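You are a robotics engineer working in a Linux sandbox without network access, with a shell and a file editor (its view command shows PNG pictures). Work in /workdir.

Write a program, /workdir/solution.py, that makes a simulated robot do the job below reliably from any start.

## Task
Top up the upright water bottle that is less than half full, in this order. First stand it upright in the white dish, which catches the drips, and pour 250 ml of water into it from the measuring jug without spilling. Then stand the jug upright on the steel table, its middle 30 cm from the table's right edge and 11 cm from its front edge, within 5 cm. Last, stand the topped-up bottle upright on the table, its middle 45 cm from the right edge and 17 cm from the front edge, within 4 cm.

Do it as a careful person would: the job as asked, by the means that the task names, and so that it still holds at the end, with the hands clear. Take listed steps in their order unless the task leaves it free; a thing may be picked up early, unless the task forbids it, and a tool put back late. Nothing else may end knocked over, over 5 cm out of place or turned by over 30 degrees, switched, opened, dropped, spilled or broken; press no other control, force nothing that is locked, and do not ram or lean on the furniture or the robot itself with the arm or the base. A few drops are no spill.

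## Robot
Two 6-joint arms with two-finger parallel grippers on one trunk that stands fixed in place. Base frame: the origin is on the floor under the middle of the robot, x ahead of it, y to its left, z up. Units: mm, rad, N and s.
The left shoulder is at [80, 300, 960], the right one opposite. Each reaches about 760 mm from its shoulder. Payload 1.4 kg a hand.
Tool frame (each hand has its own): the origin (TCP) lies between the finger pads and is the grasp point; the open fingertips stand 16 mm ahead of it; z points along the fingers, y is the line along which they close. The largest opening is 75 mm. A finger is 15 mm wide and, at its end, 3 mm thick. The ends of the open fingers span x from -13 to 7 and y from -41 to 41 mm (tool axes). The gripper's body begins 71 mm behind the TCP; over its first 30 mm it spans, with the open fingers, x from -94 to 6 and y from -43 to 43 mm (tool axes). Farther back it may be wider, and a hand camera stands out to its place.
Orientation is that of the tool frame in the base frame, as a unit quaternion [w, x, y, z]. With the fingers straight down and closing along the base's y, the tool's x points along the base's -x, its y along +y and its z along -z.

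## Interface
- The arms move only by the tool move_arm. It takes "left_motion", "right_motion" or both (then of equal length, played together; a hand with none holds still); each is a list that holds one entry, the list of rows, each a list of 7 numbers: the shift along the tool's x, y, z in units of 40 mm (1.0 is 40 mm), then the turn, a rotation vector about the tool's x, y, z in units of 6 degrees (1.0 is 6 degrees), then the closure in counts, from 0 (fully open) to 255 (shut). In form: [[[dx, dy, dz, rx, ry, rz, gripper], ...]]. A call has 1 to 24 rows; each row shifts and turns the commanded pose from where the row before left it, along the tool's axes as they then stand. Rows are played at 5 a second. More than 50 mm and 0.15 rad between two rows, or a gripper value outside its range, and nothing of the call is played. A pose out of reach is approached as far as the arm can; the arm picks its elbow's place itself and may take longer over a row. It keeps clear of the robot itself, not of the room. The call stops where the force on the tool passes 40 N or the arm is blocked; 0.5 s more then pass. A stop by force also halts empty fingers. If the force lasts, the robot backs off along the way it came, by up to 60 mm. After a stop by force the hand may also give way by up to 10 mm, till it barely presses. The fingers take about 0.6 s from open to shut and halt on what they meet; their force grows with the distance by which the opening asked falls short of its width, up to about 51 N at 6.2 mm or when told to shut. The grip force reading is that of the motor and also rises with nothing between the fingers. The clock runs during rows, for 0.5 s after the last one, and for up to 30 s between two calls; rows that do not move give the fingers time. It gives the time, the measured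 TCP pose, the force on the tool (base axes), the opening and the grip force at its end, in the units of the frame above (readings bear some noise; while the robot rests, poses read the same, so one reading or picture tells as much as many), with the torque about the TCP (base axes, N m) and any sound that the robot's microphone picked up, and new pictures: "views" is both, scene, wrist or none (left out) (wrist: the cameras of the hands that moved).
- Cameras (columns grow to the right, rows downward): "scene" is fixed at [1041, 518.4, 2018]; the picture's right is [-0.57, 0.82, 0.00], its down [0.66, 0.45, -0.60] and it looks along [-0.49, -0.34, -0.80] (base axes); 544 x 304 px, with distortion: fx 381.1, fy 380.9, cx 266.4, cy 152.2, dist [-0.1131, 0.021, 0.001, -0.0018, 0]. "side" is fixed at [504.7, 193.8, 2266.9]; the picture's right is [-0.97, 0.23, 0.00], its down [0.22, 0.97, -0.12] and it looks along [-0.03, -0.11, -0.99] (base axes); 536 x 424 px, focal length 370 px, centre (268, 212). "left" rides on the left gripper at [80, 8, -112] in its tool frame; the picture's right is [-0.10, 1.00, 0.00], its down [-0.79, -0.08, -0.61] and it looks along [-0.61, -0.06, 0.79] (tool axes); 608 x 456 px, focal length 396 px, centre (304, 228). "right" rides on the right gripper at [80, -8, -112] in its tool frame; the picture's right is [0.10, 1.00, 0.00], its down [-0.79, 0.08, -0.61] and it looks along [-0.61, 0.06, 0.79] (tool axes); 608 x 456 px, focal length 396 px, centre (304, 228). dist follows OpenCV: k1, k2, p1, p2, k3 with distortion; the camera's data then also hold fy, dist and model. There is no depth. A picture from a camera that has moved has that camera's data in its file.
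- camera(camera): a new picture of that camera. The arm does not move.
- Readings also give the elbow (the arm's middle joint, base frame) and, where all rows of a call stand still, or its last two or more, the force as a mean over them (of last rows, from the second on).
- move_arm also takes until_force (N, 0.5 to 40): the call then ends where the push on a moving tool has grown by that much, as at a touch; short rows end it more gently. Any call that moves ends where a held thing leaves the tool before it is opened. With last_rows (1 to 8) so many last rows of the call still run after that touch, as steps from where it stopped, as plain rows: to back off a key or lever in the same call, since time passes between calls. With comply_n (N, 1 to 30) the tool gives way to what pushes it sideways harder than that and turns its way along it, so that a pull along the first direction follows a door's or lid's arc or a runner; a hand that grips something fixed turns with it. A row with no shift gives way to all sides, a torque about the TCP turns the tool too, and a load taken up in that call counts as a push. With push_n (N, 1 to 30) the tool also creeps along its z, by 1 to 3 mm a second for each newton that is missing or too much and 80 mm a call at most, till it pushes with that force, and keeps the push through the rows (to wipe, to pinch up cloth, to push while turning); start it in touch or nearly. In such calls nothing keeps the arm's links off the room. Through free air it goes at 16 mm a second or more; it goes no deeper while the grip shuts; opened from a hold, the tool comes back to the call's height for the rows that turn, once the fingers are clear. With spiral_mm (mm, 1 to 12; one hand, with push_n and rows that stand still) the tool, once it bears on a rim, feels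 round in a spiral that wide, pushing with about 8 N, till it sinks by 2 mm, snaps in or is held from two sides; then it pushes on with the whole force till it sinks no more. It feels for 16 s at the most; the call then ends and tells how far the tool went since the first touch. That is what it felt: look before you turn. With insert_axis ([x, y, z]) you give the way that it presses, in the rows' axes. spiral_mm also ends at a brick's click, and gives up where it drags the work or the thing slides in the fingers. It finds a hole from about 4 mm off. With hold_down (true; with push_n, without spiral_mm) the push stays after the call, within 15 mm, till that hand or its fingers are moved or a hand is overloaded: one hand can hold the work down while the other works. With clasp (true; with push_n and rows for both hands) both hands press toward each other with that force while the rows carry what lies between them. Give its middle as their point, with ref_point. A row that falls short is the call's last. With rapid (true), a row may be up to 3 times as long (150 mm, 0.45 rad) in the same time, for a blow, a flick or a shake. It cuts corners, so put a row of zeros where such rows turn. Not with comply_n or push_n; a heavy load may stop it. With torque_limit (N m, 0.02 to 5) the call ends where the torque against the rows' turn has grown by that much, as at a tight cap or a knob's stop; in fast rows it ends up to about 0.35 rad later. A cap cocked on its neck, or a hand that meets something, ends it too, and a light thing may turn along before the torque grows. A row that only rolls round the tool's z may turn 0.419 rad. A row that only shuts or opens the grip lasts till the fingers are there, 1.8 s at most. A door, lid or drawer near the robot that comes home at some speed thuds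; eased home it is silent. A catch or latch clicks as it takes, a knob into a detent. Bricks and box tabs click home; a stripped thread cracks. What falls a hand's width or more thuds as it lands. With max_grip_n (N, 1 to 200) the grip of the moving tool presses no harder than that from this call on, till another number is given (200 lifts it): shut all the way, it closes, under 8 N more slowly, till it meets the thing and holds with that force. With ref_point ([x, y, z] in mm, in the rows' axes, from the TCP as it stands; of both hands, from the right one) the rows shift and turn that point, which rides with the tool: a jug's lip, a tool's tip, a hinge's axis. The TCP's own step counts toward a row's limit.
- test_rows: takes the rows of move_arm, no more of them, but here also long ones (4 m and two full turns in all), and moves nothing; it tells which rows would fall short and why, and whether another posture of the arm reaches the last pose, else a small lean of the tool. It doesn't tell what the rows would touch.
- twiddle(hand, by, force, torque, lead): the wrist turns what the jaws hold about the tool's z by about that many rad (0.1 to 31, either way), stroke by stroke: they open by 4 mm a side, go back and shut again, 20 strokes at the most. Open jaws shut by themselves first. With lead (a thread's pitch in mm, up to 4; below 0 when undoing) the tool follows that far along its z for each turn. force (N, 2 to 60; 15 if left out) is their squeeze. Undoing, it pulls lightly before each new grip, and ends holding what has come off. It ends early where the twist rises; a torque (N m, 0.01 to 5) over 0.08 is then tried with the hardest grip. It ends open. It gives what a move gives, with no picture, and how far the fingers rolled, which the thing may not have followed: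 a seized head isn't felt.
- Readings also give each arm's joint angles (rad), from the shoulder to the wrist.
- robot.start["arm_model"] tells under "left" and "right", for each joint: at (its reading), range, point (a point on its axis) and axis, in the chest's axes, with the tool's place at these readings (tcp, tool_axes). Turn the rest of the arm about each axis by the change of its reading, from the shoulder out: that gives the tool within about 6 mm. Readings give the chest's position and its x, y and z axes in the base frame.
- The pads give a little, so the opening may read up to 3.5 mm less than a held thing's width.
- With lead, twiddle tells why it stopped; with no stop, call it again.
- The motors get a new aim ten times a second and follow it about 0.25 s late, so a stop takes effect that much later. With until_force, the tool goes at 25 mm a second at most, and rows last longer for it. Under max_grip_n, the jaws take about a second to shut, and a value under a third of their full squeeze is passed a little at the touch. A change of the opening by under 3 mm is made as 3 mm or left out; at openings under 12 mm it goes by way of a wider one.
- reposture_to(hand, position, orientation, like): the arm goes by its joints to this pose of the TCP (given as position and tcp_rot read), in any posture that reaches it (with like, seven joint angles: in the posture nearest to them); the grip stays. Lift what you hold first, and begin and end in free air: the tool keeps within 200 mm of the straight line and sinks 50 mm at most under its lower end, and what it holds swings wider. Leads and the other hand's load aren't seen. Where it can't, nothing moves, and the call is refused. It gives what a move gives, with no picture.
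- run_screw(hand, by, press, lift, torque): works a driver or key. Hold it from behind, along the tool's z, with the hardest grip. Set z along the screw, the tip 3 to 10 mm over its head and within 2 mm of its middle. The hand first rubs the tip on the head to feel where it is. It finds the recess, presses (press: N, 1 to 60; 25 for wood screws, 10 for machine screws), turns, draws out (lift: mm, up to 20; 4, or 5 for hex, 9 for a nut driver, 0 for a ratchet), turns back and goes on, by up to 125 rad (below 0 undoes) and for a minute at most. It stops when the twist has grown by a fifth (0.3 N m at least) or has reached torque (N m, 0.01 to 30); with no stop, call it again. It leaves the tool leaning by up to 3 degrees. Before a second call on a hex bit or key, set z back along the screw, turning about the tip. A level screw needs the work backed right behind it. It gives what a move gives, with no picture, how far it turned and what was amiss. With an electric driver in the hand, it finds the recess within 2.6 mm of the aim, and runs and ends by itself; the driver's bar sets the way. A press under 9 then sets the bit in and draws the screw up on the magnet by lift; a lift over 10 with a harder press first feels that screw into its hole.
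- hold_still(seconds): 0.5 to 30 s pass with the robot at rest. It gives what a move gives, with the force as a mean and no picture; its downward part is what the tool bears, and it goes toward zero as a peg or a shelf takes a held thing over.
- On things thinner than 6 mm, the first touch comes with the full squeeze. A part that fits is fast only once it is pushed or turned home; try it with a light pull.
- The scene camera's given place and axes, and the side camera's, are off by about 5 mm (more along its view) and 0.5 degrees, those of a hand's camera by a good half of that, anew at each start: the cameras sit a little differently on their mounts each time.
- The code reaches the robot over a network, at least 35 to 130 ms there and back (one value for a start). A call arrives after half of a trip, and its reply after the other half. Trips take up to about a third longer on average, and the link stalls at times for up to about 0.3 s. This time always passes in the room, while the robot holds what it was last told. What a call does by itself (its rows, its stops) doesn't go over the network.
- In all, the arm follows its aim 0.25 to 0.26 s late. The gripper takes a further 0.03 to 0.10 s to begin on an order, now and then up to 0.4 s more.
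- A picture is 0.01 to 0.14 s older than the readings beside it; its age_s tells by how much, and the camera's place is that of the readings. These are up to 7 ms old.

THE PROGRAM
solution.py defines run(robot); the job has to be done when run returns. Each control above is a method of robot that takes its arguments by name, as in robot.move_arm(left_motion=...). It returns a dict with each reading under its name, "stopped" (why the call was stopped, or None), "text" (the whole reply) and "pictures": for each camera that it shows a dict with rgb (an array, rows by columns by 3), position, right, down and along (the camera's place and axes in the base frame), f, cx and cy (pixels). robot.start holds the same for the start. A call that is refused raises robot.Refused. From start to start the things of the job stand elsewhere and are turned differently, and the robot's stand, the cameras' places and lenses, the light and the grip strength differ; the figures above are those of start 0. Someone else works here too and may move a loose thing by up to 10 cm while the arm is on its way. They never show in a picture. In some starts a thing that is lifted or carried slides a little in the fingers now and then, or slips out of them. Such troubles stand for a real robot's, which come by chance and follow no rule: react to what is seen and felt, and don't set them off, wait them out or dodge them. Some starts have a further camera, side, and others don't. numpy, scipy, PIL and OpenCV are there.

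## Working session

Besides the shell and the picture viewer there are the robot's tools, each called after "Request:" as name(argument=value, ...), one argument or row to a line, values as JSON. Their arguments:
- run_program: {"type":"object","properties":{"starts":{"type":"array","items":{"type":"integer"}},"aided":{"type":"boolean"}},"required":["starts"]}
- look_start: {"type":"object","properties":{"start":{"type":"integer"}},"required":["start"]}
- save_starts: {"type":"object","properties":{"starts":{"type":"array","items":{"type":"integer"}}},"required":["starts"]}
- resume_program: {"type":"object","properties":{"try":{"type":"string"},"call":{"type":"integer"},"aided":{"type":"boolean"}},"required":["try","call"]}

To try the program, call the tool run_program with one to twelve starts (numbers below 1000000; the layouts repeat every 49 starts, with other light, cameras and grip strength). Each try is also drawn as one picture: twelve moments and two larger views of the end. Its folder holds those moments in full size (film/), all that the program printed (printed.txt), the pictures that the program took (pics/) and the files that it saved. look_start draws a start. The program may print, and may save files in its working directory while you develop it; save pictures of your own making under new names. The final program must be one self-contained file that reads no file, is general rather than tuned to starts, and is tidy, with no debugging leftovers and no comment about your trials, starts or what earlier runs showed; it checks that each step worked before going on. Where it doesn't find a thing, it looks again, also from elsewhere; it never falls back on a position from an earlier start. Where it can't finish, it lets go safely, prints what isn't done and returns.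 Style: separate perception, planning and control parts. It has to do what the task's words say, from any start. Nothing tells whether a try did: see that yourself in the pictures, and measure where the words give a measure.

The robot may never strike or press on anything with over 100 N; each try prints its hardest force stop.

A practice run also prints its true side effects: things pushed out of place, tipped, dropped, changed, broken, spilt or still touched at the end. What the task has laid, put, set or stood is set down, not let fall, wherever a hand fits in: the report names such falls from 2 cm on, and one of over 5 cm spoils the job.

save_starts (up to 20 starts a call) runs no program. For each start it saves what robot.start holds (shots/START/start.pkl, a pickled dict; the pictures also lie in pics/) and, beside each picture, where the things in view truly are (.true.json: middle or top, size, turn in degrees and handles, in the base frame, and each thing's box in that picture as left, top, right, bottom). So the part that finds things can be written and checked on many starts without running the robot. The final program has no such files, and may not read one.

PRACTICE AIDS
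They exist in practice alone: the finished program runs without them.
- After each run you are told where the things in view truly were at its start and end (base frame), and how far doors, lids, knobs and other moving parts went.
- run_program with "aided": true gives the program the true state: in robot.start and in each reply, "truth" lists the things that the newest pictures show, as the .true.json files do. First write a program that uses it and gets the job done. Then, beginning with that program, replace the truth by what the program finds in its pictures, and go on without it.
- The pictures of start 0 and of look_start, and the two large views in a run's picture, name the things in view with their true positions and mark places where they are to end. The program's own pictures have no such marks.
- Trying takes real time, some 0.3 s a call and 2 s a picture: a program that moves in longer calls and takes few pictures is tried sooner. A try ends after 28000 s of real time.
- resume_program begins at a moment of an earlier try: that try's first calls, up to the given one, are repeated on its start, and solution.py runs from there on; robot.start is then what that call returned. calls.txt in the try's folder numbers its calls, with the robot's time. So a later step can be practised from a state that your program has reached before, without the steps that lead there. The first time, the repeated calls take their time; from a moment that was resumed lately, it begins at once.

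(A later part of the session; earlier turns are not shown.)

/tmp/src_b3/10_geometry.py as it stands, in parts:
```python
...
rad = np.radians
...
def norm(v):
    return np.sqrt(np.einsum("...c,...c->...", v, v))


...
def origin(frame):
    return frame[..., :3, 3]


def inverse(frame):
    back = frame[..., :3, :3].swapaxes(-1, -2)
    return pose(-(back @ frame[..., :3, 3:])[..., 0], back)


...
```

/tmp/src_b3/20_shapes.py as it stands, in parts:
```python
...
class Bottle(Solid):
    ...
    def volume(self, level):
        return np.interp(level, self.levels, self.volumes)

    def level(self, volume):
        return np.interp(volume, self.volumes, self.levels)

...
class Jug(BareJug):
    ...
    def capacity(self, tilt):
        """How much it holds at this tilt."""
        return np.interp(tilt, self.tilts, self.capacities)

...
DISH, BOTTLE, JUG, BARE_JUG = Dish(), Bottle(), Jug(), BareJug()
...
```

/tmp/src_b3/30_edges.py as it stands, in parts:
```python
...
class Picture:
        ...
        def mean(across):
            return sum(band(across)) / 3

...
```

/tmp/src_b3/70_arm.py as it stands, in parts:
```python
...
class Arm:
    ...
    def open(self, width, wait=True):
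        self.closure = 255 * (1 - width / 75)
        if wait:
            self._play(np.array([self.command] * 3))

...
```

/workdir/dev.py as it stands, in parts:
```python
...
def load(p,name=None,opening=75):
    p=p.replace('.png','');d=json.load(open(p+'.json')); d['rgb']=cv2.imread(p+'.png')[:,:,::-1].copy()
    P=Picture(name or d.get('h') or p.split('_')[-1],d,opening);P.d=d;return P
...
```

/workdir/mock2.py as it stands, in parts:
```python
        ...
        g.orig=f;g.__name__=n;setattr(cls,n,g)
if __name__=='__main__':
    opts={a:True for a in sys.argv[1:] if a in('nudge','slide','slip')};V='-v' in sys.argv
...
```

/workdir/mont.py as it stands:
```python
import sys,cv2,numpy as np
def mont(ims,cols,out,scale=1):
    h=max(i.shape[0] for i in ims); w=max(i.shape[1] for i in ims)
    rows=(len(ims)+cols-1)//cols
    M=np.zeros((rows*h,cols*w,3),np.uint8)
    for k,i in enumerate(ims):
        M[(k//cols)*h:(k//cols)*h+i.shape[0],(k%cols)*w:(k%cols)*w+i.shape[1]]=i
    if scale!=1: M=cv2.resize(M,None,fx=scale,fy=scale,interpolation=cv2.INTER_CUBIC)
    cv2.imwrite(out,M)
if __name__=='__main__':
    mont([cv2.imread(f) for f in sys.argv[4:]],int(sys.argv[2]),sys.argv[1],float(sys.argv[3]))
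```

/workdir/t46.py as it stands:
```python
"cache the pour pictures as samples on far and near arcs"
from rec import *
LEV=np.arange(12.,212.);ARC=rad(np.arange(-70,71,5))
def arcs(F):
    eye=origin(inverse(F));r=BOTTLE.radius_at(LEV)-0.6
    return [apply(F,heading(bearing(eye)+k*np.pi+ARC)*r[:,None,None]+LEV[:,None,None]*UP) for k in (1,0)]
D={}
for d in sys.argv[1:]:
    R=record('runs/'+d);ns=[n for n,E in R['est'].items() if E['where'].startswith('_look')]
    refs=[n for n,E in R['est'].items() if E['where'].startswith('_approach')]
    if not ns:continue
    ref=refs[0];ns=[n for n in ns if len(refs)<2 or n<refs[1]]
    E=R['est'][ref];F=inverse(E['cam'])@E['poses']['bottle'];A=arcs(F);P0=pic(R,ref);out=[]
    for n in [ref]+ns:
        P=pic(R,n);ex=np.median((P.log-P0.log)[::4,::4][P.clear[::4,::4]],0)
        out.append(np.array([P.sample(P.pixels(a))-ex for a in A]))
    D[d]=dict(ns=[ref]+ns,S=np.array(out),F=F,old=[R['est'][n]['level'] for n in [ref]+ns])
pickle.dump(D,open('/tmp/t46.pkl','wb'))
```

View /workdir/v/a.png

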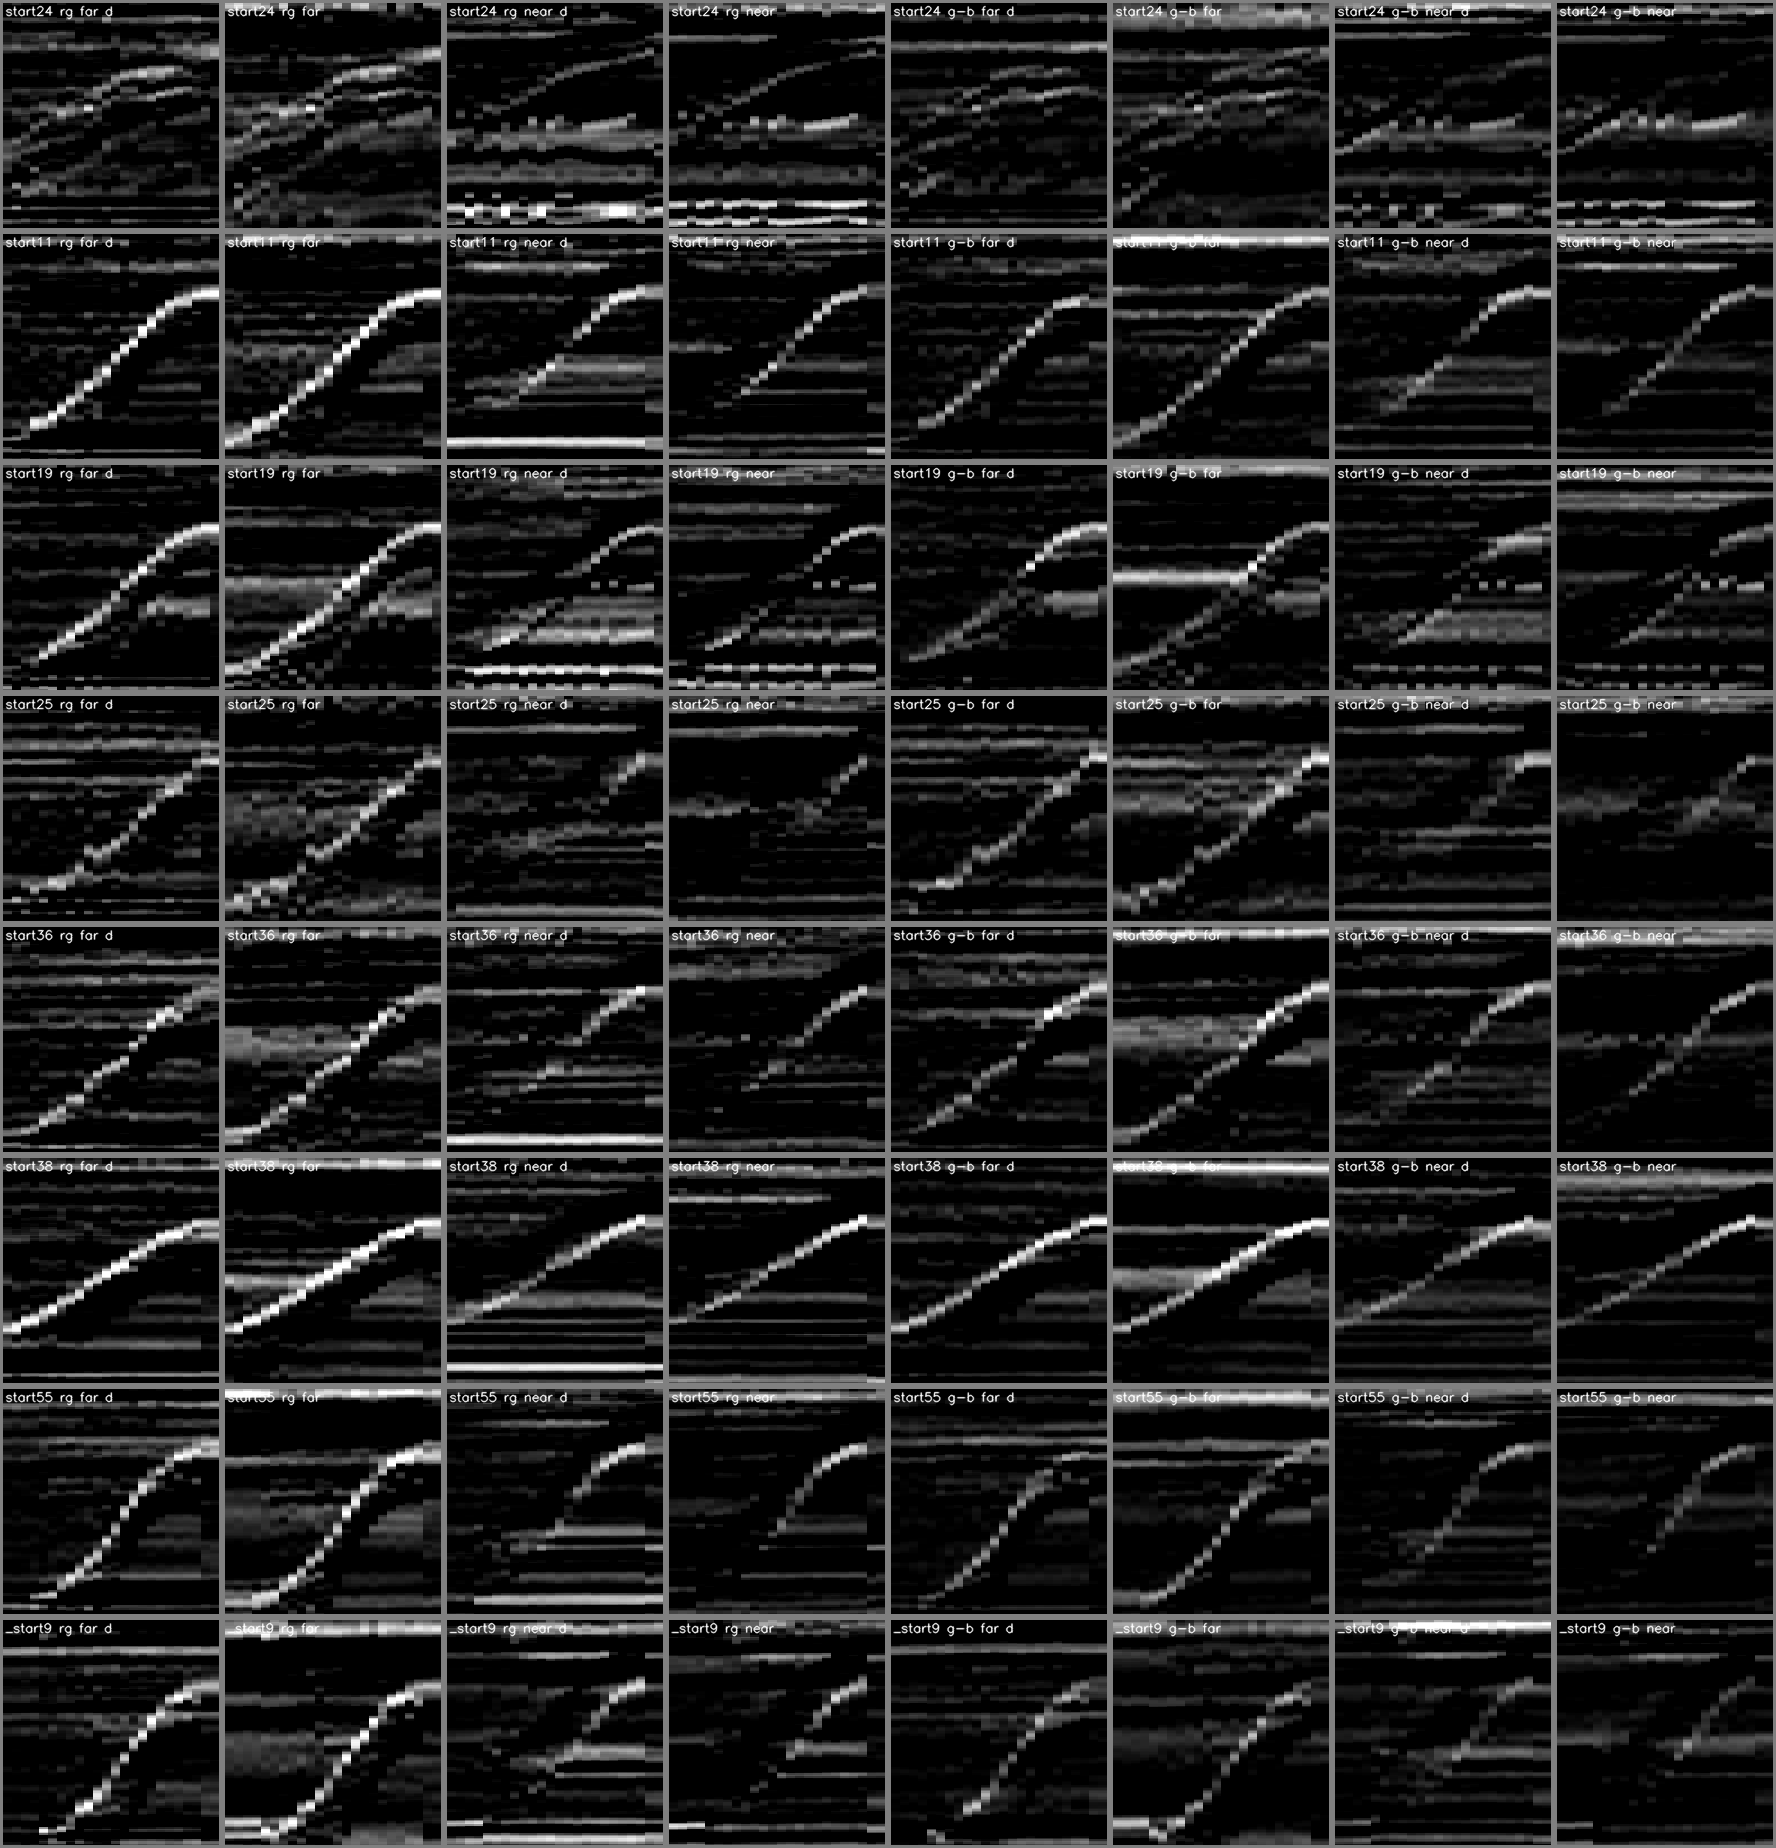

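```bash
cd /workdir; export OMP_NUM_THREADS=1 OPENBLAS_NUM_THREADS=1; L=$(for d in runs/01[789]_* runs/020_*; do [ -f $d/rec.pkl ] && grep -q "POUR tilt" $d/log.txt && basename $d; done); echo $L; timeout 550 python3 t46.py $L && python3 - <<'E'
from dev import *
D=pickle.load(open('/tmp/t46.pkl','rb'))
for d,e in D.items():print(d,origin(inverse(e['F'])).round(),norm(origin(inverse(e['F']))[:2]).round(),len(e['S']),e['old'][0],e['old'][-1])
E
```

```text
017_start1 017_start14 017_start21 017_start23 017_start28 017_start35 017_start5 017_start6 019_start14 019_start21 019_start23 019_start28 019_start35 019_start5 019_start50 020_start11 020_start19 020_start24 020_start25 020_start36 020_start38 020_start55 020_start9
017_start1 [-303.   62.  309.] 309.0 28 73.0 172.0
017_start14 [-285.   63.  310.] 292.0 18 73.0 78.0
017_start21 [-245.   42.  289.] 248.0 18 72.0 72.0
017_start23 [-292.   67.  316.] 300.0 18 74.0 74.0
017_start28 [-277.  117.  301.] 301.0 35 73.0 173.0
017_start35 [-273.  -15.  290.] 273.0 19 72.0 76.0
017_start5 [-261.   36.  304.] 263.0 18 73.0 73.0
017_start6 [-279.   99.  311.] 296.0 18 73.0 77.0
019_start14 [-283.   97.  327.] 299.0 37 74.0 176.0
019_start21 [-282.   42.  288.] 285.0 39 73.0 176.0
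019_start23 [-269.   -3.  291.] 269.0 37 73.0 175.0
019_start28 [-261.  126.  323.] 289.0 34 73.0 203.0
019_start35 [-267.   14.  299.] 268.0 37 73.0 205.0
019_start5 [-262.   42.  297.] 265.0 38 74.0 192.0
019_start50 [-297.   35.  301.] 299.0 36 73.0 192.0
020_start11 [-289.  104.  316.] 307.0 44 73.0 172.0
020_start19 [-278.   53.  273.] 283.0 45 73.0 170.0
020_start24 [-277.   82.  335.] 289.0 65 72.0 178.0
020_start25 [-264.   19.  305.] 265.0 44 72.0 168.0
020_start36 [-305.    9.  312.] 305.0 44 71.0 169.0
020_start38 [-288.  102.  310.] 306.0 62 72.0 168.0
020_start55 [-309.   33.  326.] 311.0 37 72.0 168.0
020_start9 [-272.   62.  346.] 279.0 35 72.0 168.0
```

```bash
cd /workdir; export OMP_NUM_THREADS=1 OPENBLAS_NUM_THREADS=1; cat > t58.py <<'E'
from dev import *
D=pickle.load(open('/tmp/t46.pkl','rb'));LEV=np.arange(12.,212.)
def steps(x,w=4):return cv2.filter2D(np.ascontiguousarray(x,np.float32),-1,np.r_[np.ones(w),0,-np.ones(w)][:,None]/w,borderType=cv2.BORDER_REPLICATE)
def cue(e,ch,arc,diff,c=.12,w=4):
    X=e['S']@np.array(ch);sign=(1,-1)[arc]
    return np.array([np.clip(sign*steps(x[arc]-diff*X[0][arc],w),-c,c).mean(1) for x in X])/c
RG=(.5,.5,0);GB=(0,1.5,-1.5);MIX=(.4,1.0,-.6)
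def mix(e,ch,arc,**k):return .4*cue(e,ch,arc,0,**k)+.6*cue(e,ch,arc,1,**k)
V=dict(far=lambda e:mix(e,RG,0),both=lambda e:(mix(e,RG,0)+mix(e,RG,1))*.6,both_small=lambda e:(mix(e,RG,0,c=.06)+mix(e,RG,1,c=.06))*.5,
 all4=lambda e:(mix(e,RG,0,c=.06)+mix(e,RG,1,c=.06)+mix(e,GB,0,c=.06)+mix(e,GB,1,c=.06))*.3)
if __name__=='__main__':
  tiles=[]
  for d,e in D.items():
    if len(e['S'])<25:continue
    ims=[]
    for name,f in V.items():
        M=f(e)[-24:].T
        im=cv2.resize(np.uint8(np.clip(M[::-1][:150]*300,0,255)),None,fx=9,fy=1.4,interpolation=cv2.INTER_NEAREST)
        cv2.putText(im,f"{d[:3]+d[9:]} {name}",(2,200),0,.42,255,1,cv2.LINE_AA);ims.append(np.pad(im,3,constant_values=128))
    tiles.append(np.hstack(ims))
  if len(tiles)%2:tiles.append(0*tiles[0])
  cv2.imwrite('v/a.png',np.vstack([np.hstack(tiles[i:i+2]) for i in range(0,len(tiles),2)]))
E
timeout 200 python3 t58.py && echo ok
```

```text
ok
```

View /workdir/v/a.png

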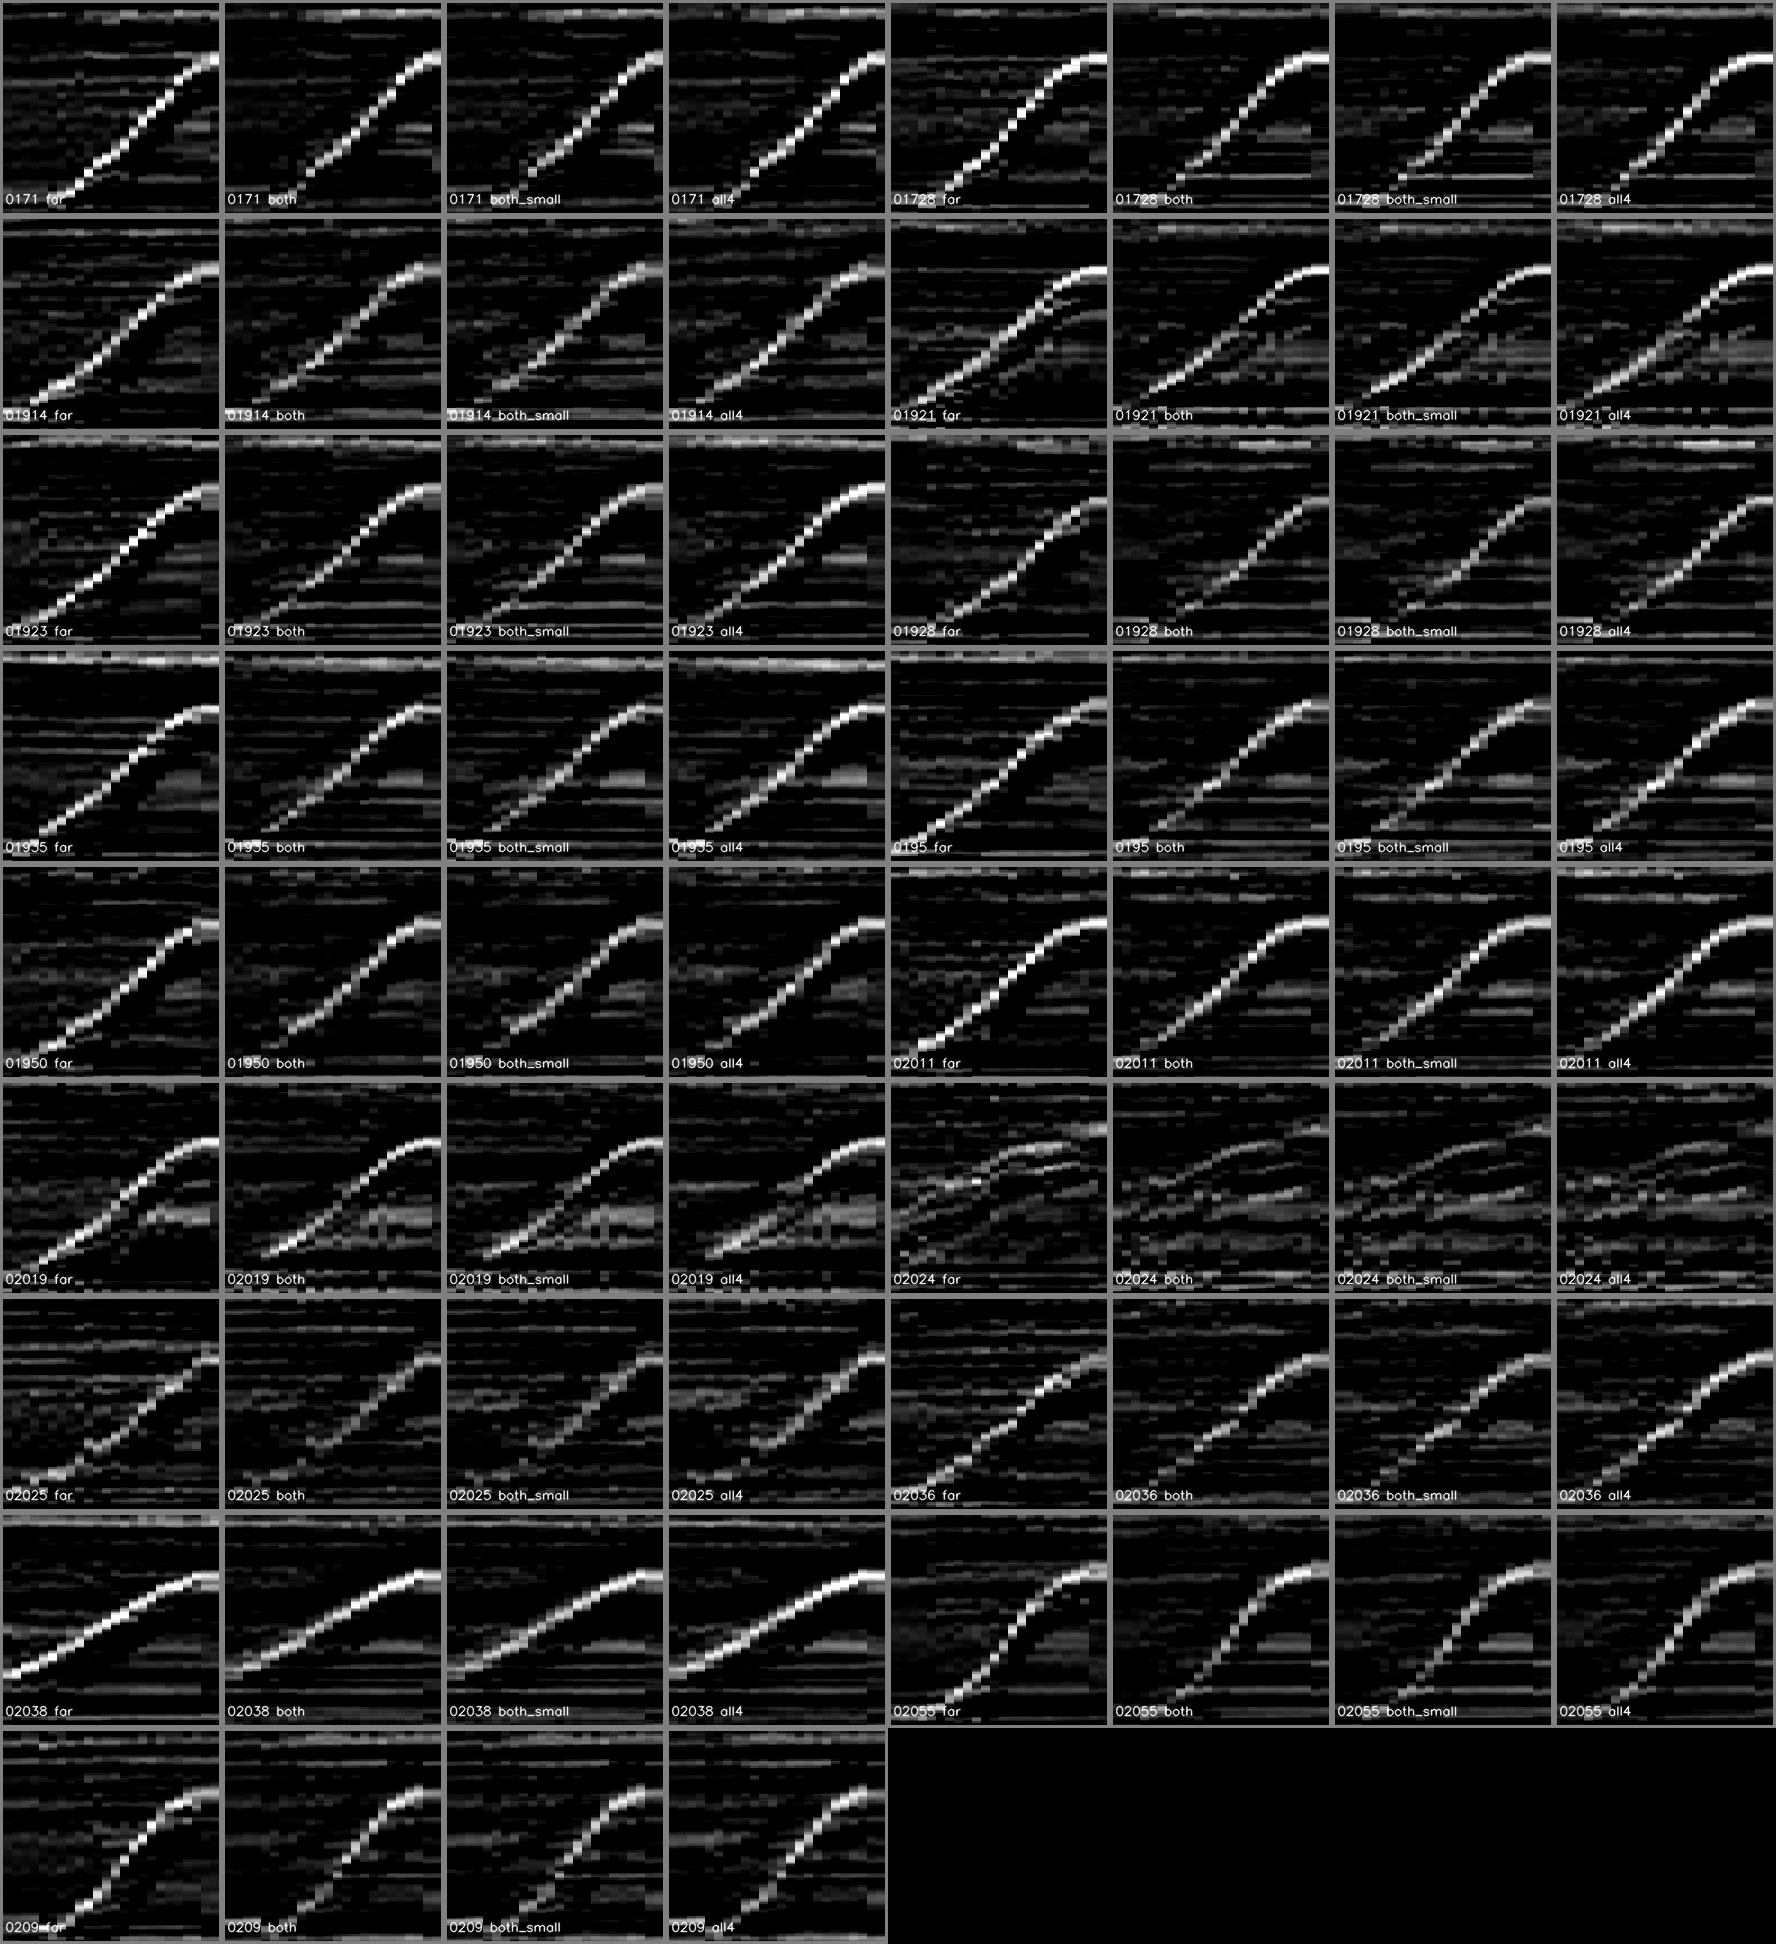

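```bash
cd /workdir; export OMP_NUM_THREADS=1 OPENBLAS_NUM_THREADS=1; cat > t59.py <<'E'
from dev import *
import re
for d in sys.argv[1:]:
    rows=[]
    for l in open(f'runs/{d}/log.txt'):
        m=re.match(r'\s*(\d+)\s+([\d.]+).*POUR tilt ([\d.]+)/([\d.]+) dry (\d+) water (\d+) poured (-?\d+)',l)
        if m:rows.append([float(x) for x in m.groups()])
    a=np.array(rows);k=np.argmax(a[:,6]>15)-1;a=a[k:]
    print(d,'tilt',' '.join(f'{x:.0f}' for x in a[:,2]))
    print('   poured',' '.join(f'{x:3.0f}' for x in a[:,6]))
    print('   acc   ',' '.join(f'{JUG.capacity(rad(t))+p:3.0f}' for t,p in a[:,[2,6]]))
E
python3 t59.py 020_start24 020_start11 020_start19 020_start25 020_start36 020_start38 020_start55 020_start9 019_start14 019_start21 019_start23; grep -n "LIP_CLEARANCE\|LIP_BEHIND" -r src
```

```text
020_start24 tilt 48 49 49 49 49 50 50 51 51 51 52 52 53 53 53 54 54 54 55 55 55 56 56 57 57 57 57 57 58 58 58 58 59 59 59 52 52
   poured   6  33  42  36  51  39  75  81  84  92  98 103 117 117 134 134 156 160 178 174 178 180 180 201 213 224 232 237 237 243 240 243 246 246 276 273 276
   acc    511 527 531 525 526 503 525 526 529 525 519 515 517 510 517 508 521 518 531 520 515 504 490 501 506 515 523 528 526 525 516 513 507 503 525 678 681
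020_start11 tilt 48 49 50 50 51 52 52 53 54 54 55 55 56 57 57 58 58 58 58 58 51 51
   poured  12  39  39  51  63  81  89 108 121 133 153 165 173 192 198 218 234 240 243 252 255 255
   acc    512 521 510 505 501 502 496 501 500 498 502 500 497 498 491 500 514 520 523 528 690 690
020_start19 tilt 48 49 50 50 51 52 52 53 54 54 55 55 56 56 57 58 58 58 58 58 51 51
   poured  12  24  33  48  63  75  89  98 108 124 140 157 167 179 192 201 218 226 237 246 249 249
   acc    512 506 499 498 498 499 498 493 487 486 489 494 495 494 492 488 494 502 513 522 684 684
020_start25 tilt 47 48 48 49 49 50 51 52 52 52 53 53 54 55 55 56 57 57 58 58 58 51 51
   poured  12  42  33  39  45  39  57  72 106 101 109 119 129 145 162 170 188 195 199 218 240 246 246
   acc    545 558 540 530 520 496 497 496 520 513 509 502 496 496 499 494 496 490 483 488 510 674 674
020_start36 tilt 48 49 50 50 51 52 52 53 54 54 54 55 56 57 57 58 58 58 59 59 52 52
   poured  15  18  30  48  57  78  78 104 122 132 139 146 167 175 193 207 216 207 232 246 252 252
   acc    515 500 496 498 492 499 485 494 498 501 495 483 488 481 486 489 494 483 491 503 666 666
020_start38 tilt 49 49 50 50 50 51 51 52 52 52 53 53 53 54 54 54 55 55 55 56 56 57 57 57 58 58 58 58 58 52 52
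   poured  15  18  27  42  51  54  66  75  78  90  92 109 111 124 129 139 154 160 166 178 178 195 197 204 221 224 226 237 246 246 246
   acc    509 498 495 499 503 501 501 501 499 499 492 499 494 498 496 497 503 504 503 504 497 503 497 495 499 502 502 507 514 672 672
020_start55 tilt 48 50 50 51 52 53 54 55 56 57 57 58 58 58 58 58 58 51 51
   poured   6  24  39  54  75  87 111 129 154 170 193 195 216 229 240 243 252 246 246
   acc    502 497 489 482 480 470 471 471 478 476 486 484 494 505 516 519 526 679 679
020_start9 tilt 50 50 51 52 53 54 55 56 56 57 58 58 58 58 58 51 51
   poured  15  39  48  69  87 114 134 156 168 188 195 218 224 226 243 246 246
   acc    488 489 476 474 468 476 480 486 481 483 482 494 500 502 513 674 674
019_start14 tilt 48 49 50 50 51 51 52 53 53 54 55 55 56 57 57 58 59 59 59 59 52 52
   poured   0  23  34  54  57  68  87  92 106 120 135 147 158 171 179 194 220 231 236 245 245 247
   acc    512 510 505 513 504 499 499 490 489 485 486 484 482 479 474 472 486 497 502 511 669 671
019_start21 tilt 48 49 50 50 51 51 52 52 53 54 54 55 56 56 57 58 58 59 59 59 59 52 52
   poured   0  23  29  48  57  71  79  95 105 116 134 144 149 164 170 184 200 217 225 239 247 250 250
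   acc    507 505 495 502 500 502 495 497 491 488 492 490 482 479 470 466 468 478 486 500 508 669 669
019_start23 tilt 48 49 50 50 51 52 52 53 53 54 55 55 56 57 57 58 58 59 59 59 52 52
   poured  11  17  29  37  57  68  89  95 105 119 132 148 159 168 184 197 207 217 231 242 245 247
   acc    523 508 495 487 490 487 496 490 488 484 481 483 480 476 475 475 475 478 490 501 661 663
src/60_plan.py:178:    LIP_BEHIND, LIP_CLEARANCE = 3.5, 8.0  # from the middle of the mouth, and from the bottle
src/60_plan.py:327:        wall = (resampled(JUG.FRONT, 2)[0] - JUG.LIP) @ turn.T - (cls.LIP_BEHIND, 0, 0)
src/60_plan.py:329:        under = np.abs(wall[:, :1]) < radii + cls.LIP_CLEARANCE / 2
src/60_plan.py:330:        rise = np.where(under, heights - BOTTLE.MOUTH[2] - wall[:, 2:], 0).max() + cls.LIP_CLEARANCE
src/60_plan.py:331:        lip = mouth - (cls.LIP_BEHIND + back) * heading(azimuth) + (rise + 0.6 * back) * UP
```

```bash
cd /workdir; export OMP_NUM_THREADS=1 OPENBLAS_NUM_THREADS=1; cat > t60.py <<'E'
"hydraulic model against the level tracks"
from t58 import *
import re
from scipy.optimize import least_squares
def series(d):
    rows={}
    for l in open(f'runs/{d}/log.txt'):
        m=re.match(r'\s*(\d+)\s+([\d.]+).*POUR tilt ([\d.]+)/([\d.]+)',l)
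        if m:rows[int(m[1])]=[float(x) for x in m.groups()[1:]]
    e=D[d];ns=e['ns'][1:];keep=[k for k,n in enumerate(ns) if n in rows]
    return np.array([rows[ns[k]] for k in keep]),[k+1 for k in keep]
def viterbi(M,first):
    n=len(LEV);dl=LEV[:,None]-LEV[None,:];pen=np.where((dl>=-1)&(dl<=16),0,-9.);s=-np.abs(LEV-first)*.3;bs=[]
    for v in M:
        t=s[None,:]+pen;b=t.argmax(1);bs.append(b);s=t.max(1)+np.where(LEV<190,v,-1)
    k=s.argmax();out=[]
    for b in bs[::-1]:out.append(LEV[k]);k=b[k]
    return np.array(out[::-1])
T={}
for d,e in D.items():
    if len(e['S'])<25:continue
    a,keep=series(d);M=(.7*mix(e,RG,0)+.3*mix(e,RG,1))[keep];first=72.
    lv=viterbi(M,first);T[d]=dict(a=a,M=M,lv=lv,far=mix(e,RG,0)[keep],near=mix(e,RG,1)[keep],p=BOTTLE.volume(lv)-BOTTLE.volume(first))
def sim(a,W,k,p,sc=1.,lag=.35,col=1):
    V=np.array(W,float);out=[];t0,old=a[0,0]-1,a[0,col]
    for t,tilt in a[:,[0,col]]:
        for s in np.arange(t0,t,.1):
            c=JUG.capacity(rad(tilt if s>t0+lag else old));c=400+(c-400)*sc
            V=V-k*(np.maximum(V-c,0)/30)**p*min(.1,t-s)
        out.append(W-V);t0,old=t,tilt
    return np.array(out)
if __name__=='__main__':
    ds=[d for d in T if d!='020_start24']
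    for col in (1,2):
      def res(x):
        return np.concatenate([((sim(T[d]['a'],x[4+i],*x[:4],col=col)-T[d]['p'])*(T[d]['p']>50)) for i,d in enumerate(ds)])
      r=least_squares(res,np.r_[10,1.5,1,.35,[530]*len(ds)],loss='soft_l1',f_scale=3,diff_step=.01,max_nfev=12)
      print(col,r.x.round(2),np.sqrt((r.fun[r.fun!=0]**2).mean()))
      if col==1:
        for i,d in enumerate(ds):
            t=T[d];print(d,(sim(t['a'],r.x[4+i],*r.x[:4],col=col)-t['p'])[t['p']>20].round().astype(int).tolist(),t['p'][-1].round())
    pickle.dump(T,open('/tmp/t60.pkl','wb'))
E
timeout 550 python3 t60.py
```

```text
1 [  8.7    0.9    0.98   0.35 560.48 544.94 549.58 549.51 542.64 546.87 540.14 529.41 553.18 548.33 544.91 547.28 532.55 529.34 549.29 545.21] 3.955505123150477
017_start1 [14, 0, -2, -2, 5, 1, 1, 0, 1, 0, 4, -1, -2, 1, -5] 255.0
017_start28 [7, 5, -6, 6, 5, 1, 2, 0, -3, 3, 3, 1, -3, -1, -4, -2, 0, 0] 258.0
019_start14 [-21, -24, -21, -21, -21, -21, -21, -24, -21, -9, 1, -12, -3, 2, -3, -1, 4, 1, 0, 5, 4, 4, 6, 1, -3, -2, 1, -10, -4, -1] 264.0
019_start21 [-21, -21, -21, -2, -3, -7, -2, -1, 2, 0, 1, 0, -2, -2, 7, 0, 4, 5, 5, 0, 1, -2, -1, -2, -2] 267.0
019_start23 [-4, 2, 1, 1, 4, -9, -1, 4, 2, 1, -2, 1, 1, 2, 5, 2, -4, -2, -2, -5, -5] 264.0
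019_start28 [-21, -24, -21, -24, -24, -21, -21, -24, -24, -24, -24, -21, -13, -1, -3, 0, 6, -2, -7, 0, 7, 0, 2, 1, -1, -3, -1, 3, 0, -1, -1] 237.0
019_start35 [-21, -3, 3, -2, 0, -6, 1, 9, 0, -3, 2, -4, 2, -3, 5, -5, 3, -2, -1, 2, 4] 252.0
019_start5 [-21, -21, -3, 2, 0, 6, 4, 1, -4, 3, 0, -3, -3, 0, -3, 5, -6, 4, -5, -4, 2, 2] 258.0
019_start50 [-21, -21, -21, -21, -21, -21, -12, 2, 6, -5, -7, 3, 4, -3, 0, -2, 0, 4, 4, 5, 1, -2, -1, -6, 0, 0] 255.0
020_start11 [-21, -21, -21, -21, -21, -24, -21, -24, -24, -24, -24, -24, -24, -27, -24, -21, -13, -2, 1, 4, -4, -3, -5, 1, 1, -2, -2, 4, 1, -1, 1, -2, 1, 1, 1, 0, 0] 258.0
020_start19 [-10, -11, -3, -2, -4, 1, 0, 3, 1, -3, -2, 1, 2, 4, 2, 1, 1, -1, -2, 1] 249.0
020_start25 [-18, -15, -8, 6, 14, 0, -21, -7, -1, 2, -1, 2, -3, 8, 1, 7, 15, 4, -2, -4, -4] 246.0
020_start36 [4, -5, 2, -6, 11, -5, -9, -6, 1, 6, -2, 4, 1, -2, 2, -2, 4, 0, 0, 0] 249.0
020_start38 [2, -1, 2, 4, -3, 0, -3, -1, 9, -1, 2, -2, 4, 7, -2, -2, -3, -2, 6, -1, 4, 1, -3, 0, 3, 1, -2, 0, 0] 246.0
020_start55 [7, 3, 9, 1, 4, -2, 1, -5, -1, -7, 9, -1, -5, -3, 1, 1, 6, 3] 252.0
020_start9 [2, 9, 7, 4, -1, -8, -7, -3, -7, 3, -6, 3, -3, 2, 5, 5] 243.0
2 [  7.68   0.97   0.98   0.35 564.38 547.82 553.45 552.96 548.42 550.4  544.5  533.39 556.51 553.13 548.91 552.25 538.77 532.63 554.3  549.09] 3.854495026350787/workdir/t60.py:29: RuntimeWarning: overflow encountered in scalar power
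  V=V-k*(np.maximum(V-c,0)/30)**p*min(.1,t-s)
/workdir/t60.py:36: RuntimeWarning: invalid value encountered in multiply
  return np.concatenate([((sim(T[d]['a'],x[4+i],*x[:4],col=col)-T[d]['p'])*(T[d]['p']>50)) for i,d in enumerate(ds)])
/workdir/t60.py:29: RuntimeWarning: divide by zero encountered in scalar power
  V=V-k*(np.maximum(V-c,0)/30)**p*min(.1,t-s)
```

```bash
cd /workdir; export OMP_NUM_THREADS=1 OPENBLAS_NUM_THREADS=1; cat > t61.py <<'E'
"track before detect"
from dev import *
T=pickle.load(open('/tmp/t60.pkl','rb'));LEV=np.arange(12.,212.)
def run(t,wn=.34,forget=.8,null=.15,tau=3.4,scale=1,noise=None,first=72.,slope=1.):
    G=np.arange(200.,900);held=G.copy();s=0*G;a=t['a'];t0=a[0,0]-1;out=[];M=((1-wn)*t['far']+wn*t['near'])*scale
    for k,((c,tilt,_),v) in enumerate(zip(a,M)):
        if noise is not None:v=v+noise[k]
        cap=400+(JUG.capacity(rad(tilt))-400)*slope
        held-=np.maximum(held-cap,0)*(1-np.exp(-(c-t0)/tau));t0=c
        p=G-held;vv=np.interp(BOTTLE.level(BOTTLE.volume(first)+p),LEV[:184],v[:184],right=0)
        vv=np.where(p<1,np.maximum(vv,null),vv)
        s=forget*s+vv;b=np.argmax(s+1e-9*G);out.append((p[b],G[b],s[b]-s[np.abs(p-p[b])>20].max()))
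    return np.array(out)
if __name__=='__main__':
    kw=eval('dict('+(sys.argv[1] if len(sys.argv)>1 else '')+')')
    for d,t in T.items():
        o=run(t,**kw);k=max(np.argmax(o[:,0]>0)-1,0)
        print(d,'W',o[-1,1],'k',k,' '.join(f'{p:.0f}({m:.1f})' for p,_,m in o[k:]),'| vit',t['p'][-1].round())
E
python3 t61.py
```

```text
Traceback (most recent call last):
  File "/workdir/t61.py", line 17, in <module>
    o=run(t,**kw);k=max(np.argmax(o[:,0]>0)-1,0)
  File "/workdir/t61.py", line 12, in run
    s=forget*s+vv;b=np.argmax(s+1e-9*G);out.append((p[b],G[b],s[b]-s[np.abs(p-p[b])>20].max()))
                                                                   ~~~~~~~~~~~~~~~~~~~~~~~~^^
ValueError: zero-size array to reduction operation maximum which has no identity
```

```bash
cd /workdir; export OMP_NUM_THREADS=1 OPENBLAS_NUM_THREADS=1; sed -i 's/>20\].max()/>20].max(initial=0)/' t61.py; python3 t61.py
```

```text
017_start1 W 550.0 k 0 1(0.1) 15(0.3) 18(0.3) 22(0.0) 1(0.1) 1(0.1) 1(0.1) 1(0.1) 3(0.6) 6(0.7) 15(0.9) 27(0.8) 51(0.8) 72(0.8) 85(1.2) 98(1.5) 117(1.7) 134(1.9) 149(2.1) 164(2.1) 180(2.2) 195(2.3) 215(2.5) 229(2.5) 239(2.5) 247(2.3) | vit 255.0
017_start28 W 539.0 k 2 0(0.4) 1(0.5) 1(0.5) 1(0.2) 1(0.2) 1(0.2) 1(0.2) 1(0.2) 1(0.1) 1(0.2) 1(0.2) 3(0.6) 6(0.8) 6(0.6) 23(0.3) 45(0.6) 61(0.6) 76(1.0) 92(1.3) 111(1.4) 129(1.6) 145(1.8) 163(1.9) 176(2.0) 194(2.1) 211(2.3) 224(2.4) 238(2.5) 245(2.5) 254(2.5) 254(2.6) 255(2.7) | vit 258.0
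019_start14 W 544.0 k 0 1(0.1) 25(0.1) 1(0.1) 20(0.0) 18(0.3) 19(0.3) 24(0.1) 24(0.0) 24(0.0) 27(0.0) 22(0.0) 27(0.0) 6(0.8) 9(0.9) 9(0.4) 27(0.4) 41(0.5) 60(0.7) 69(1.0) 78(1.1) 90(1.0) 105(1.3) 121(1.5) 134(1.7) 149(1.8) 163(1.6) 176(1.5) 186(1.6) 201(1.7) 216(1.7) 232(1.7) 245(1.9) 252(2.0) 258(1.9) 259(1.7) 260(1.6) | vit 264.0
019_start21 W 544.0 k 0 1(0.1) 1(0.1) 1(0.2) 1(0.1) 1(0.2) 1(0.2) 1(0.1) 1(0.1) 1(0.2) 1(0.2) 1(0.2) 1(0.2) 1(0.2) 1(0.2) 12(0.4) 26(0.1) 32(0.0) 39(0.2) 54(0.6) 63(0.9) 76(1.2) 86(1.4) 100(1.5) 114(1.7) 126(1.7) 141(1.8) 154(1.7) 166(1.5) 179(1.5) 191(1.6) 206(1.6) 219(1.6) 232(1.8) 245(2.0) 253(2.1) 260(2.2) 262(2.1) 264(2.2) | vit 267.0
019_start23 W 536.0 k 0 1(0.1) 1(0.1) 1(0.2) 1(0.2) 1(0.1) 1(0.2) 1(0.2) 1(0.2) 1(0.2) 1(0.2) 1(0.2) 1(0.1) 0(0.2) 9(0.7) 15(0.9) 23(0.5) 36(0.6) 45(0.7) 57(0.9) 72(1.0) 88(0.9) 100(1.2) 114(1.4) 126(1.6) 142(1.7) 156(1.8) 171(2.0) 184(2.2) 199(2.4) 213(2.3) 225(2.5) 236(2.4) 247(2.4) 255(2.5) 256(2.2) 256(2.1) | vit 264.0
019_start28 W 541.0 k 0 1(0.1) 1(0.1) 1(0.0) 24(0.1) 24(0.0) 1(0.2) 1(0.1) 1(0.2) 1(0.0) 1(0.1) 1(0.1) 1(0.1) 1(0.0) 8(0.5) 24(0.1) 24(0.1) 39(0.3) 51(0.6) 64(0.6) 80(0.7) 94(0.8) 109(0.9) 119(1.1) 133(1.2) 149(1.4) 163(1.5) 177(1.6) 193(1.6) 207(1.7) 219(1.9) 231(1.7) 232(1.6) 234(1.6) | vit 237.0
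019_start35 W 532.0 k 0 1(0.1) 1(0.1) 1(0.1) 1(0.2) 1(0.2) 1(0.2) 18(0.3) 1(0.2) 15(0.3) 15(0.3) 15(0.3) 15(0.3) 15(0.3) 3(0.5) 6(0.9) 9(1.2) 23(0.1) 39(0.4) 56(0.5) 72(0.9) 85(0.9) 100(1.2) 113(1.0) 127(1.3) 141(1.5) 155(1.6) 172(1.7) 182(1.8) 197(1.9) 210(1.9) 223(2.1) 235(2.3) 245(2.3) 252(2.3) 252(2.3) 252(2.3) | vit 252.0
019_start5 W 523.0 k 0 1(0.1) 1(0.0) 1(0.1) 1(0.2) 15(0.5) 15(0.3) 15(0.4) 15(0.4) 15(0.4) 15(0.3) 18(0.5) 15(0.5) 15(0.4) 3(0.5) 11(1.0) 12(1.0) 23(0.6) 37(0.7) 50(1.0) 63(1.0) 75(1.1) 91(1.1) 104(1.2) 122(1.3) 131(1.5) 145(1.6) 160(1.6) 174(1.8) 187(1.8) 201(1.9) 213(1.9) 227(2.0) 237(2.0) 249(2.0) 258(2.1) 258(2.0) 258(1.9) | vit 258.0
019_start50 W 546.0 k 0 1(0.1) 1(0.1) 1(0.2) 1(0.2) 1(0.1) 1(0.2) 1(0.1) 1(0.1) 1(0.2) 1(0.1) 1(0.1) 1(0.1) 1(0.1) 6(0.6) 12(0.8) 24(0.1) 37(0.4) 48(0.5) 66(0.7) 83(1.0) 94(1.1) 105(1.2) 122(1.3) 136(1.4) 149(1.6) 163(1.6) 175(1.7) 188(1.8) 202(1.8) 219(2.1) 230(2.0) 240(2.2) 250(2.0) 251(2.0) 252(2.1) | vit 255.0
020_start11 W 544.0 k 0 1(0.1) 21(0.1) 1(0.0) 1(0.1) 24(0.0) 1(0.0) 1(0.1) 24(0.0) 1(0.0) 1(0.1) 1(0.0) 1(0.0) 3(0.0) 28(0.0) 3(0.0) 3(0.0) 3(0.0) 3(0.0) 6(0.6) 9(0.8) 9(0.7) 15(0.6) 30(0.5) 42(0.6) 54(0.9) 69(1.1) 83(1.3) 99(1.3) 115(1.6) 127(1.7) 141(1.9) 156(2.0) 170(2.1) 182(1.9) 196(2.2) 211(2.3) 225(2.4) 235(2.4) 243(2.4) 248(2.4) 254(2.5) 254(2.6) 255(2.6) | vit 258.0
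020_start19 W 539.0 k 0 6(0.2) 6(0.4) 16(0.5) 0(0.0) 15(0.3) 0(0.1) 0(0.2) 0(0.3) 0(0.2) 0(0.2) 0(0.2) 0(0.2) 0(0.2) 0(0.2) 0(0.2) 0(0.2) 0(0.2) 0(0.2) 0(0.2) 0(0.2) 15(0.5) 15(0.4) 5(0.1) 13(0.4) 49(0.0) 60(0.5) 69(0.8) 80(1.2) 93(1.5) 106(1.6) 119(1.6) 131(1.5) 145(1.4) 160(1.4) 172(1.5) 185(1.7) 197(1.8) 210(1.8) 223(2.0) 231(2.1) 240(2.1) 245(2.1) 246(2.0) 247(2.2) | vit 249.0
020_start24 W 540.0 k 0 1(0.1) 1(0.0) 1(0.1) 0(0.2) 0(0.4) 0(0.4) 0(0.3) 1(0.1) 0(0.1) 0(0.3) 0(0.4) 0(0.3) 0(0.4) 0(0.5) 0(0.6) 3(0.6) 3(0.7) 3(0.8) 3(0.7) 3(0.7) 3(0.7) 3(0.6) 3(0.6) 3(0.6) 9(0.7) 17(0.5) 5(0.1) 8(0.3) 9(0.4) 9(0.3) 12(0.2) 63(0.3) 72(0.7) 81(0.8) 88(0.7) 95(0.4) 100(0.6) 108(0.5) 117(0.1) 124(0.6) 134(0.6) 140(0.2) 147(0.4) 156(0.1) 12(0.0) 175(0.2) 180(0.2) 187(0.3) 195(0.2) 204(0.3) 213(0.1) 222(0.0) 229(0.4) 234(0.6) 239(0.7) 243(0.8) 246(0.7) 249(0.6) 254(0.3) 260(0.0) 170(0.0) 272(0.3) 273(0.5) 273(0.7) | vit 273.0
020_start25 W 546.0 k 0 1(0.1) 1(0.3) 1(0.3) 1(0.4) 1(0.3) 1(0.2) 3(0.3) 9(0.4) 6(0.4) 5(0.3) 5(0.4) 9(0.4) 5(0.4) 5(0.3) 9(0.4) 9(0.3) 1(0.2) 6(0.2) 12(0.3) 6(0.4) 12(0.6) 13(0.3) 28(0.3) 39(0.2) 48(0.5) 55(0.4) 57(0.2) 73(0.3) 104(0.0) 100(0.1) 110(0.3) 121(0.5) 132(0.6) 147(0.7) 163(0.8) 177(0.8) 189(0.8) 197(0.8) 212(1.0) 223(1.0) 236(1.1) 240(0.9) 245(1.1) | vit 246.0
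020_start36 W 526.0 k 0 1(0.1) 1(0.1) 1(0.2) 1(0.3) 1(0.3) 1(0.2) 1(0.2) 1(0.2) 1(0.3) 1(0.2) 1(0.3) 1(0.3) 1(0.3) 1(0.3) 1(0.3) 1(0.4) 1(0.3) 1(0.3) 1(0.4) 3(0.6) 3(0.5) 9(0.7) 14(0.7) 25(0.5) 39(0.5) 52(0.6) 72(0.6) 78(0.6) 98(0.8) 116(0.9) 128(1.1) 138(1.2) 147(0.8) 165(1.1) 177(1.0) 192(1.4) 205(1.6) 216(1.8) 226(1.7) 235(1.7) 245(1.8) 245(1.7) 246(1.6) | vit 249.0
020_start38 W 527.0 k 0 1(0.1) 1(0.3) 1(0.2) 1(0.1) 1(0.2) 11(0.5) 11(0.6) 15(0.5) 11(0.4) 11(0.4) 11(0.5) 12(0.6) 11(0.5) 10(0.5) 11(0.6) 11(0.5) 11(0.5) 11(0.6) 11(0.6) 11(0.6) 11(0.6) 11(0.6) 11(0.6) 11(0.5) 11(0.5) 11(0.6) 0(0.7) 3(0.9) 3(1.2) 9(1.4) 16(1.3) 21(0.4) 30(0.5) 40(0.8) 48(1.0) 56(1.1) 66(1.3) 75(1.3) 83(1.4) 93(1.6) 101(1.6) 110(1.7) 118(1.9) 128(2.0) 134(2.0) 142(2.0) 152(2.1) 160(2.1) 168(2.1) 178(2.2) 184(2.2) 193(2.4) 202(2.5) 210(2.5) 220(2.6) 226(2.8) 232(2.9) 238(2.9) 244(2.9) 244(2.9) 245(2.7) | vit 246.0
020_start55 W 541.0 k 0 1(0.1) 1(0.3) 12(0.4) 7(0.3) 1(0.2) 1(0.2) 1(0.3) 7(0.4) 8(0.3) 6(0.2) 1(0.3) 1(0.3) 1(0.3) 1(0.2) 1(0.3) 3(0.5) 3(0.9) 6(0.9) 20(0.8) 36(0.5) 50(0.7) 72(0.8) 90(0.8) 109(0.9) 129(1.1) 154(1.2) 171(1.4) 189(1.5) 207(1.4) 219(1.5) 231(1.6) 240(1.9) 246(2.1) 252(2.3) 251(2.0) 251(1.7) | vit 252.0
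020_start9 W 536.0 k 0 6(0.2) 9(0.5) 6(0.2) 3(0.3) 3(0.3) 9(0.4) 9(0.5) 12(0.4) 12(0.3) 15(0.4) 13(0.2) 16(0.4) 15(0.5) 15(0.3) 0(0.3) 0(0.4) 3(0.7) 12(0.8) 32(0.2) 48(0.6) 65(0.8) 83(0.8) 107(0.9) 131(0.8) 152(1.1) 170(1.3) 187(1.5) 204(1.6) 219(1.8) 228(2.0) 236(2.0) 243(2.1) 243(2.0) 243(1.9) | vit 243.0
```

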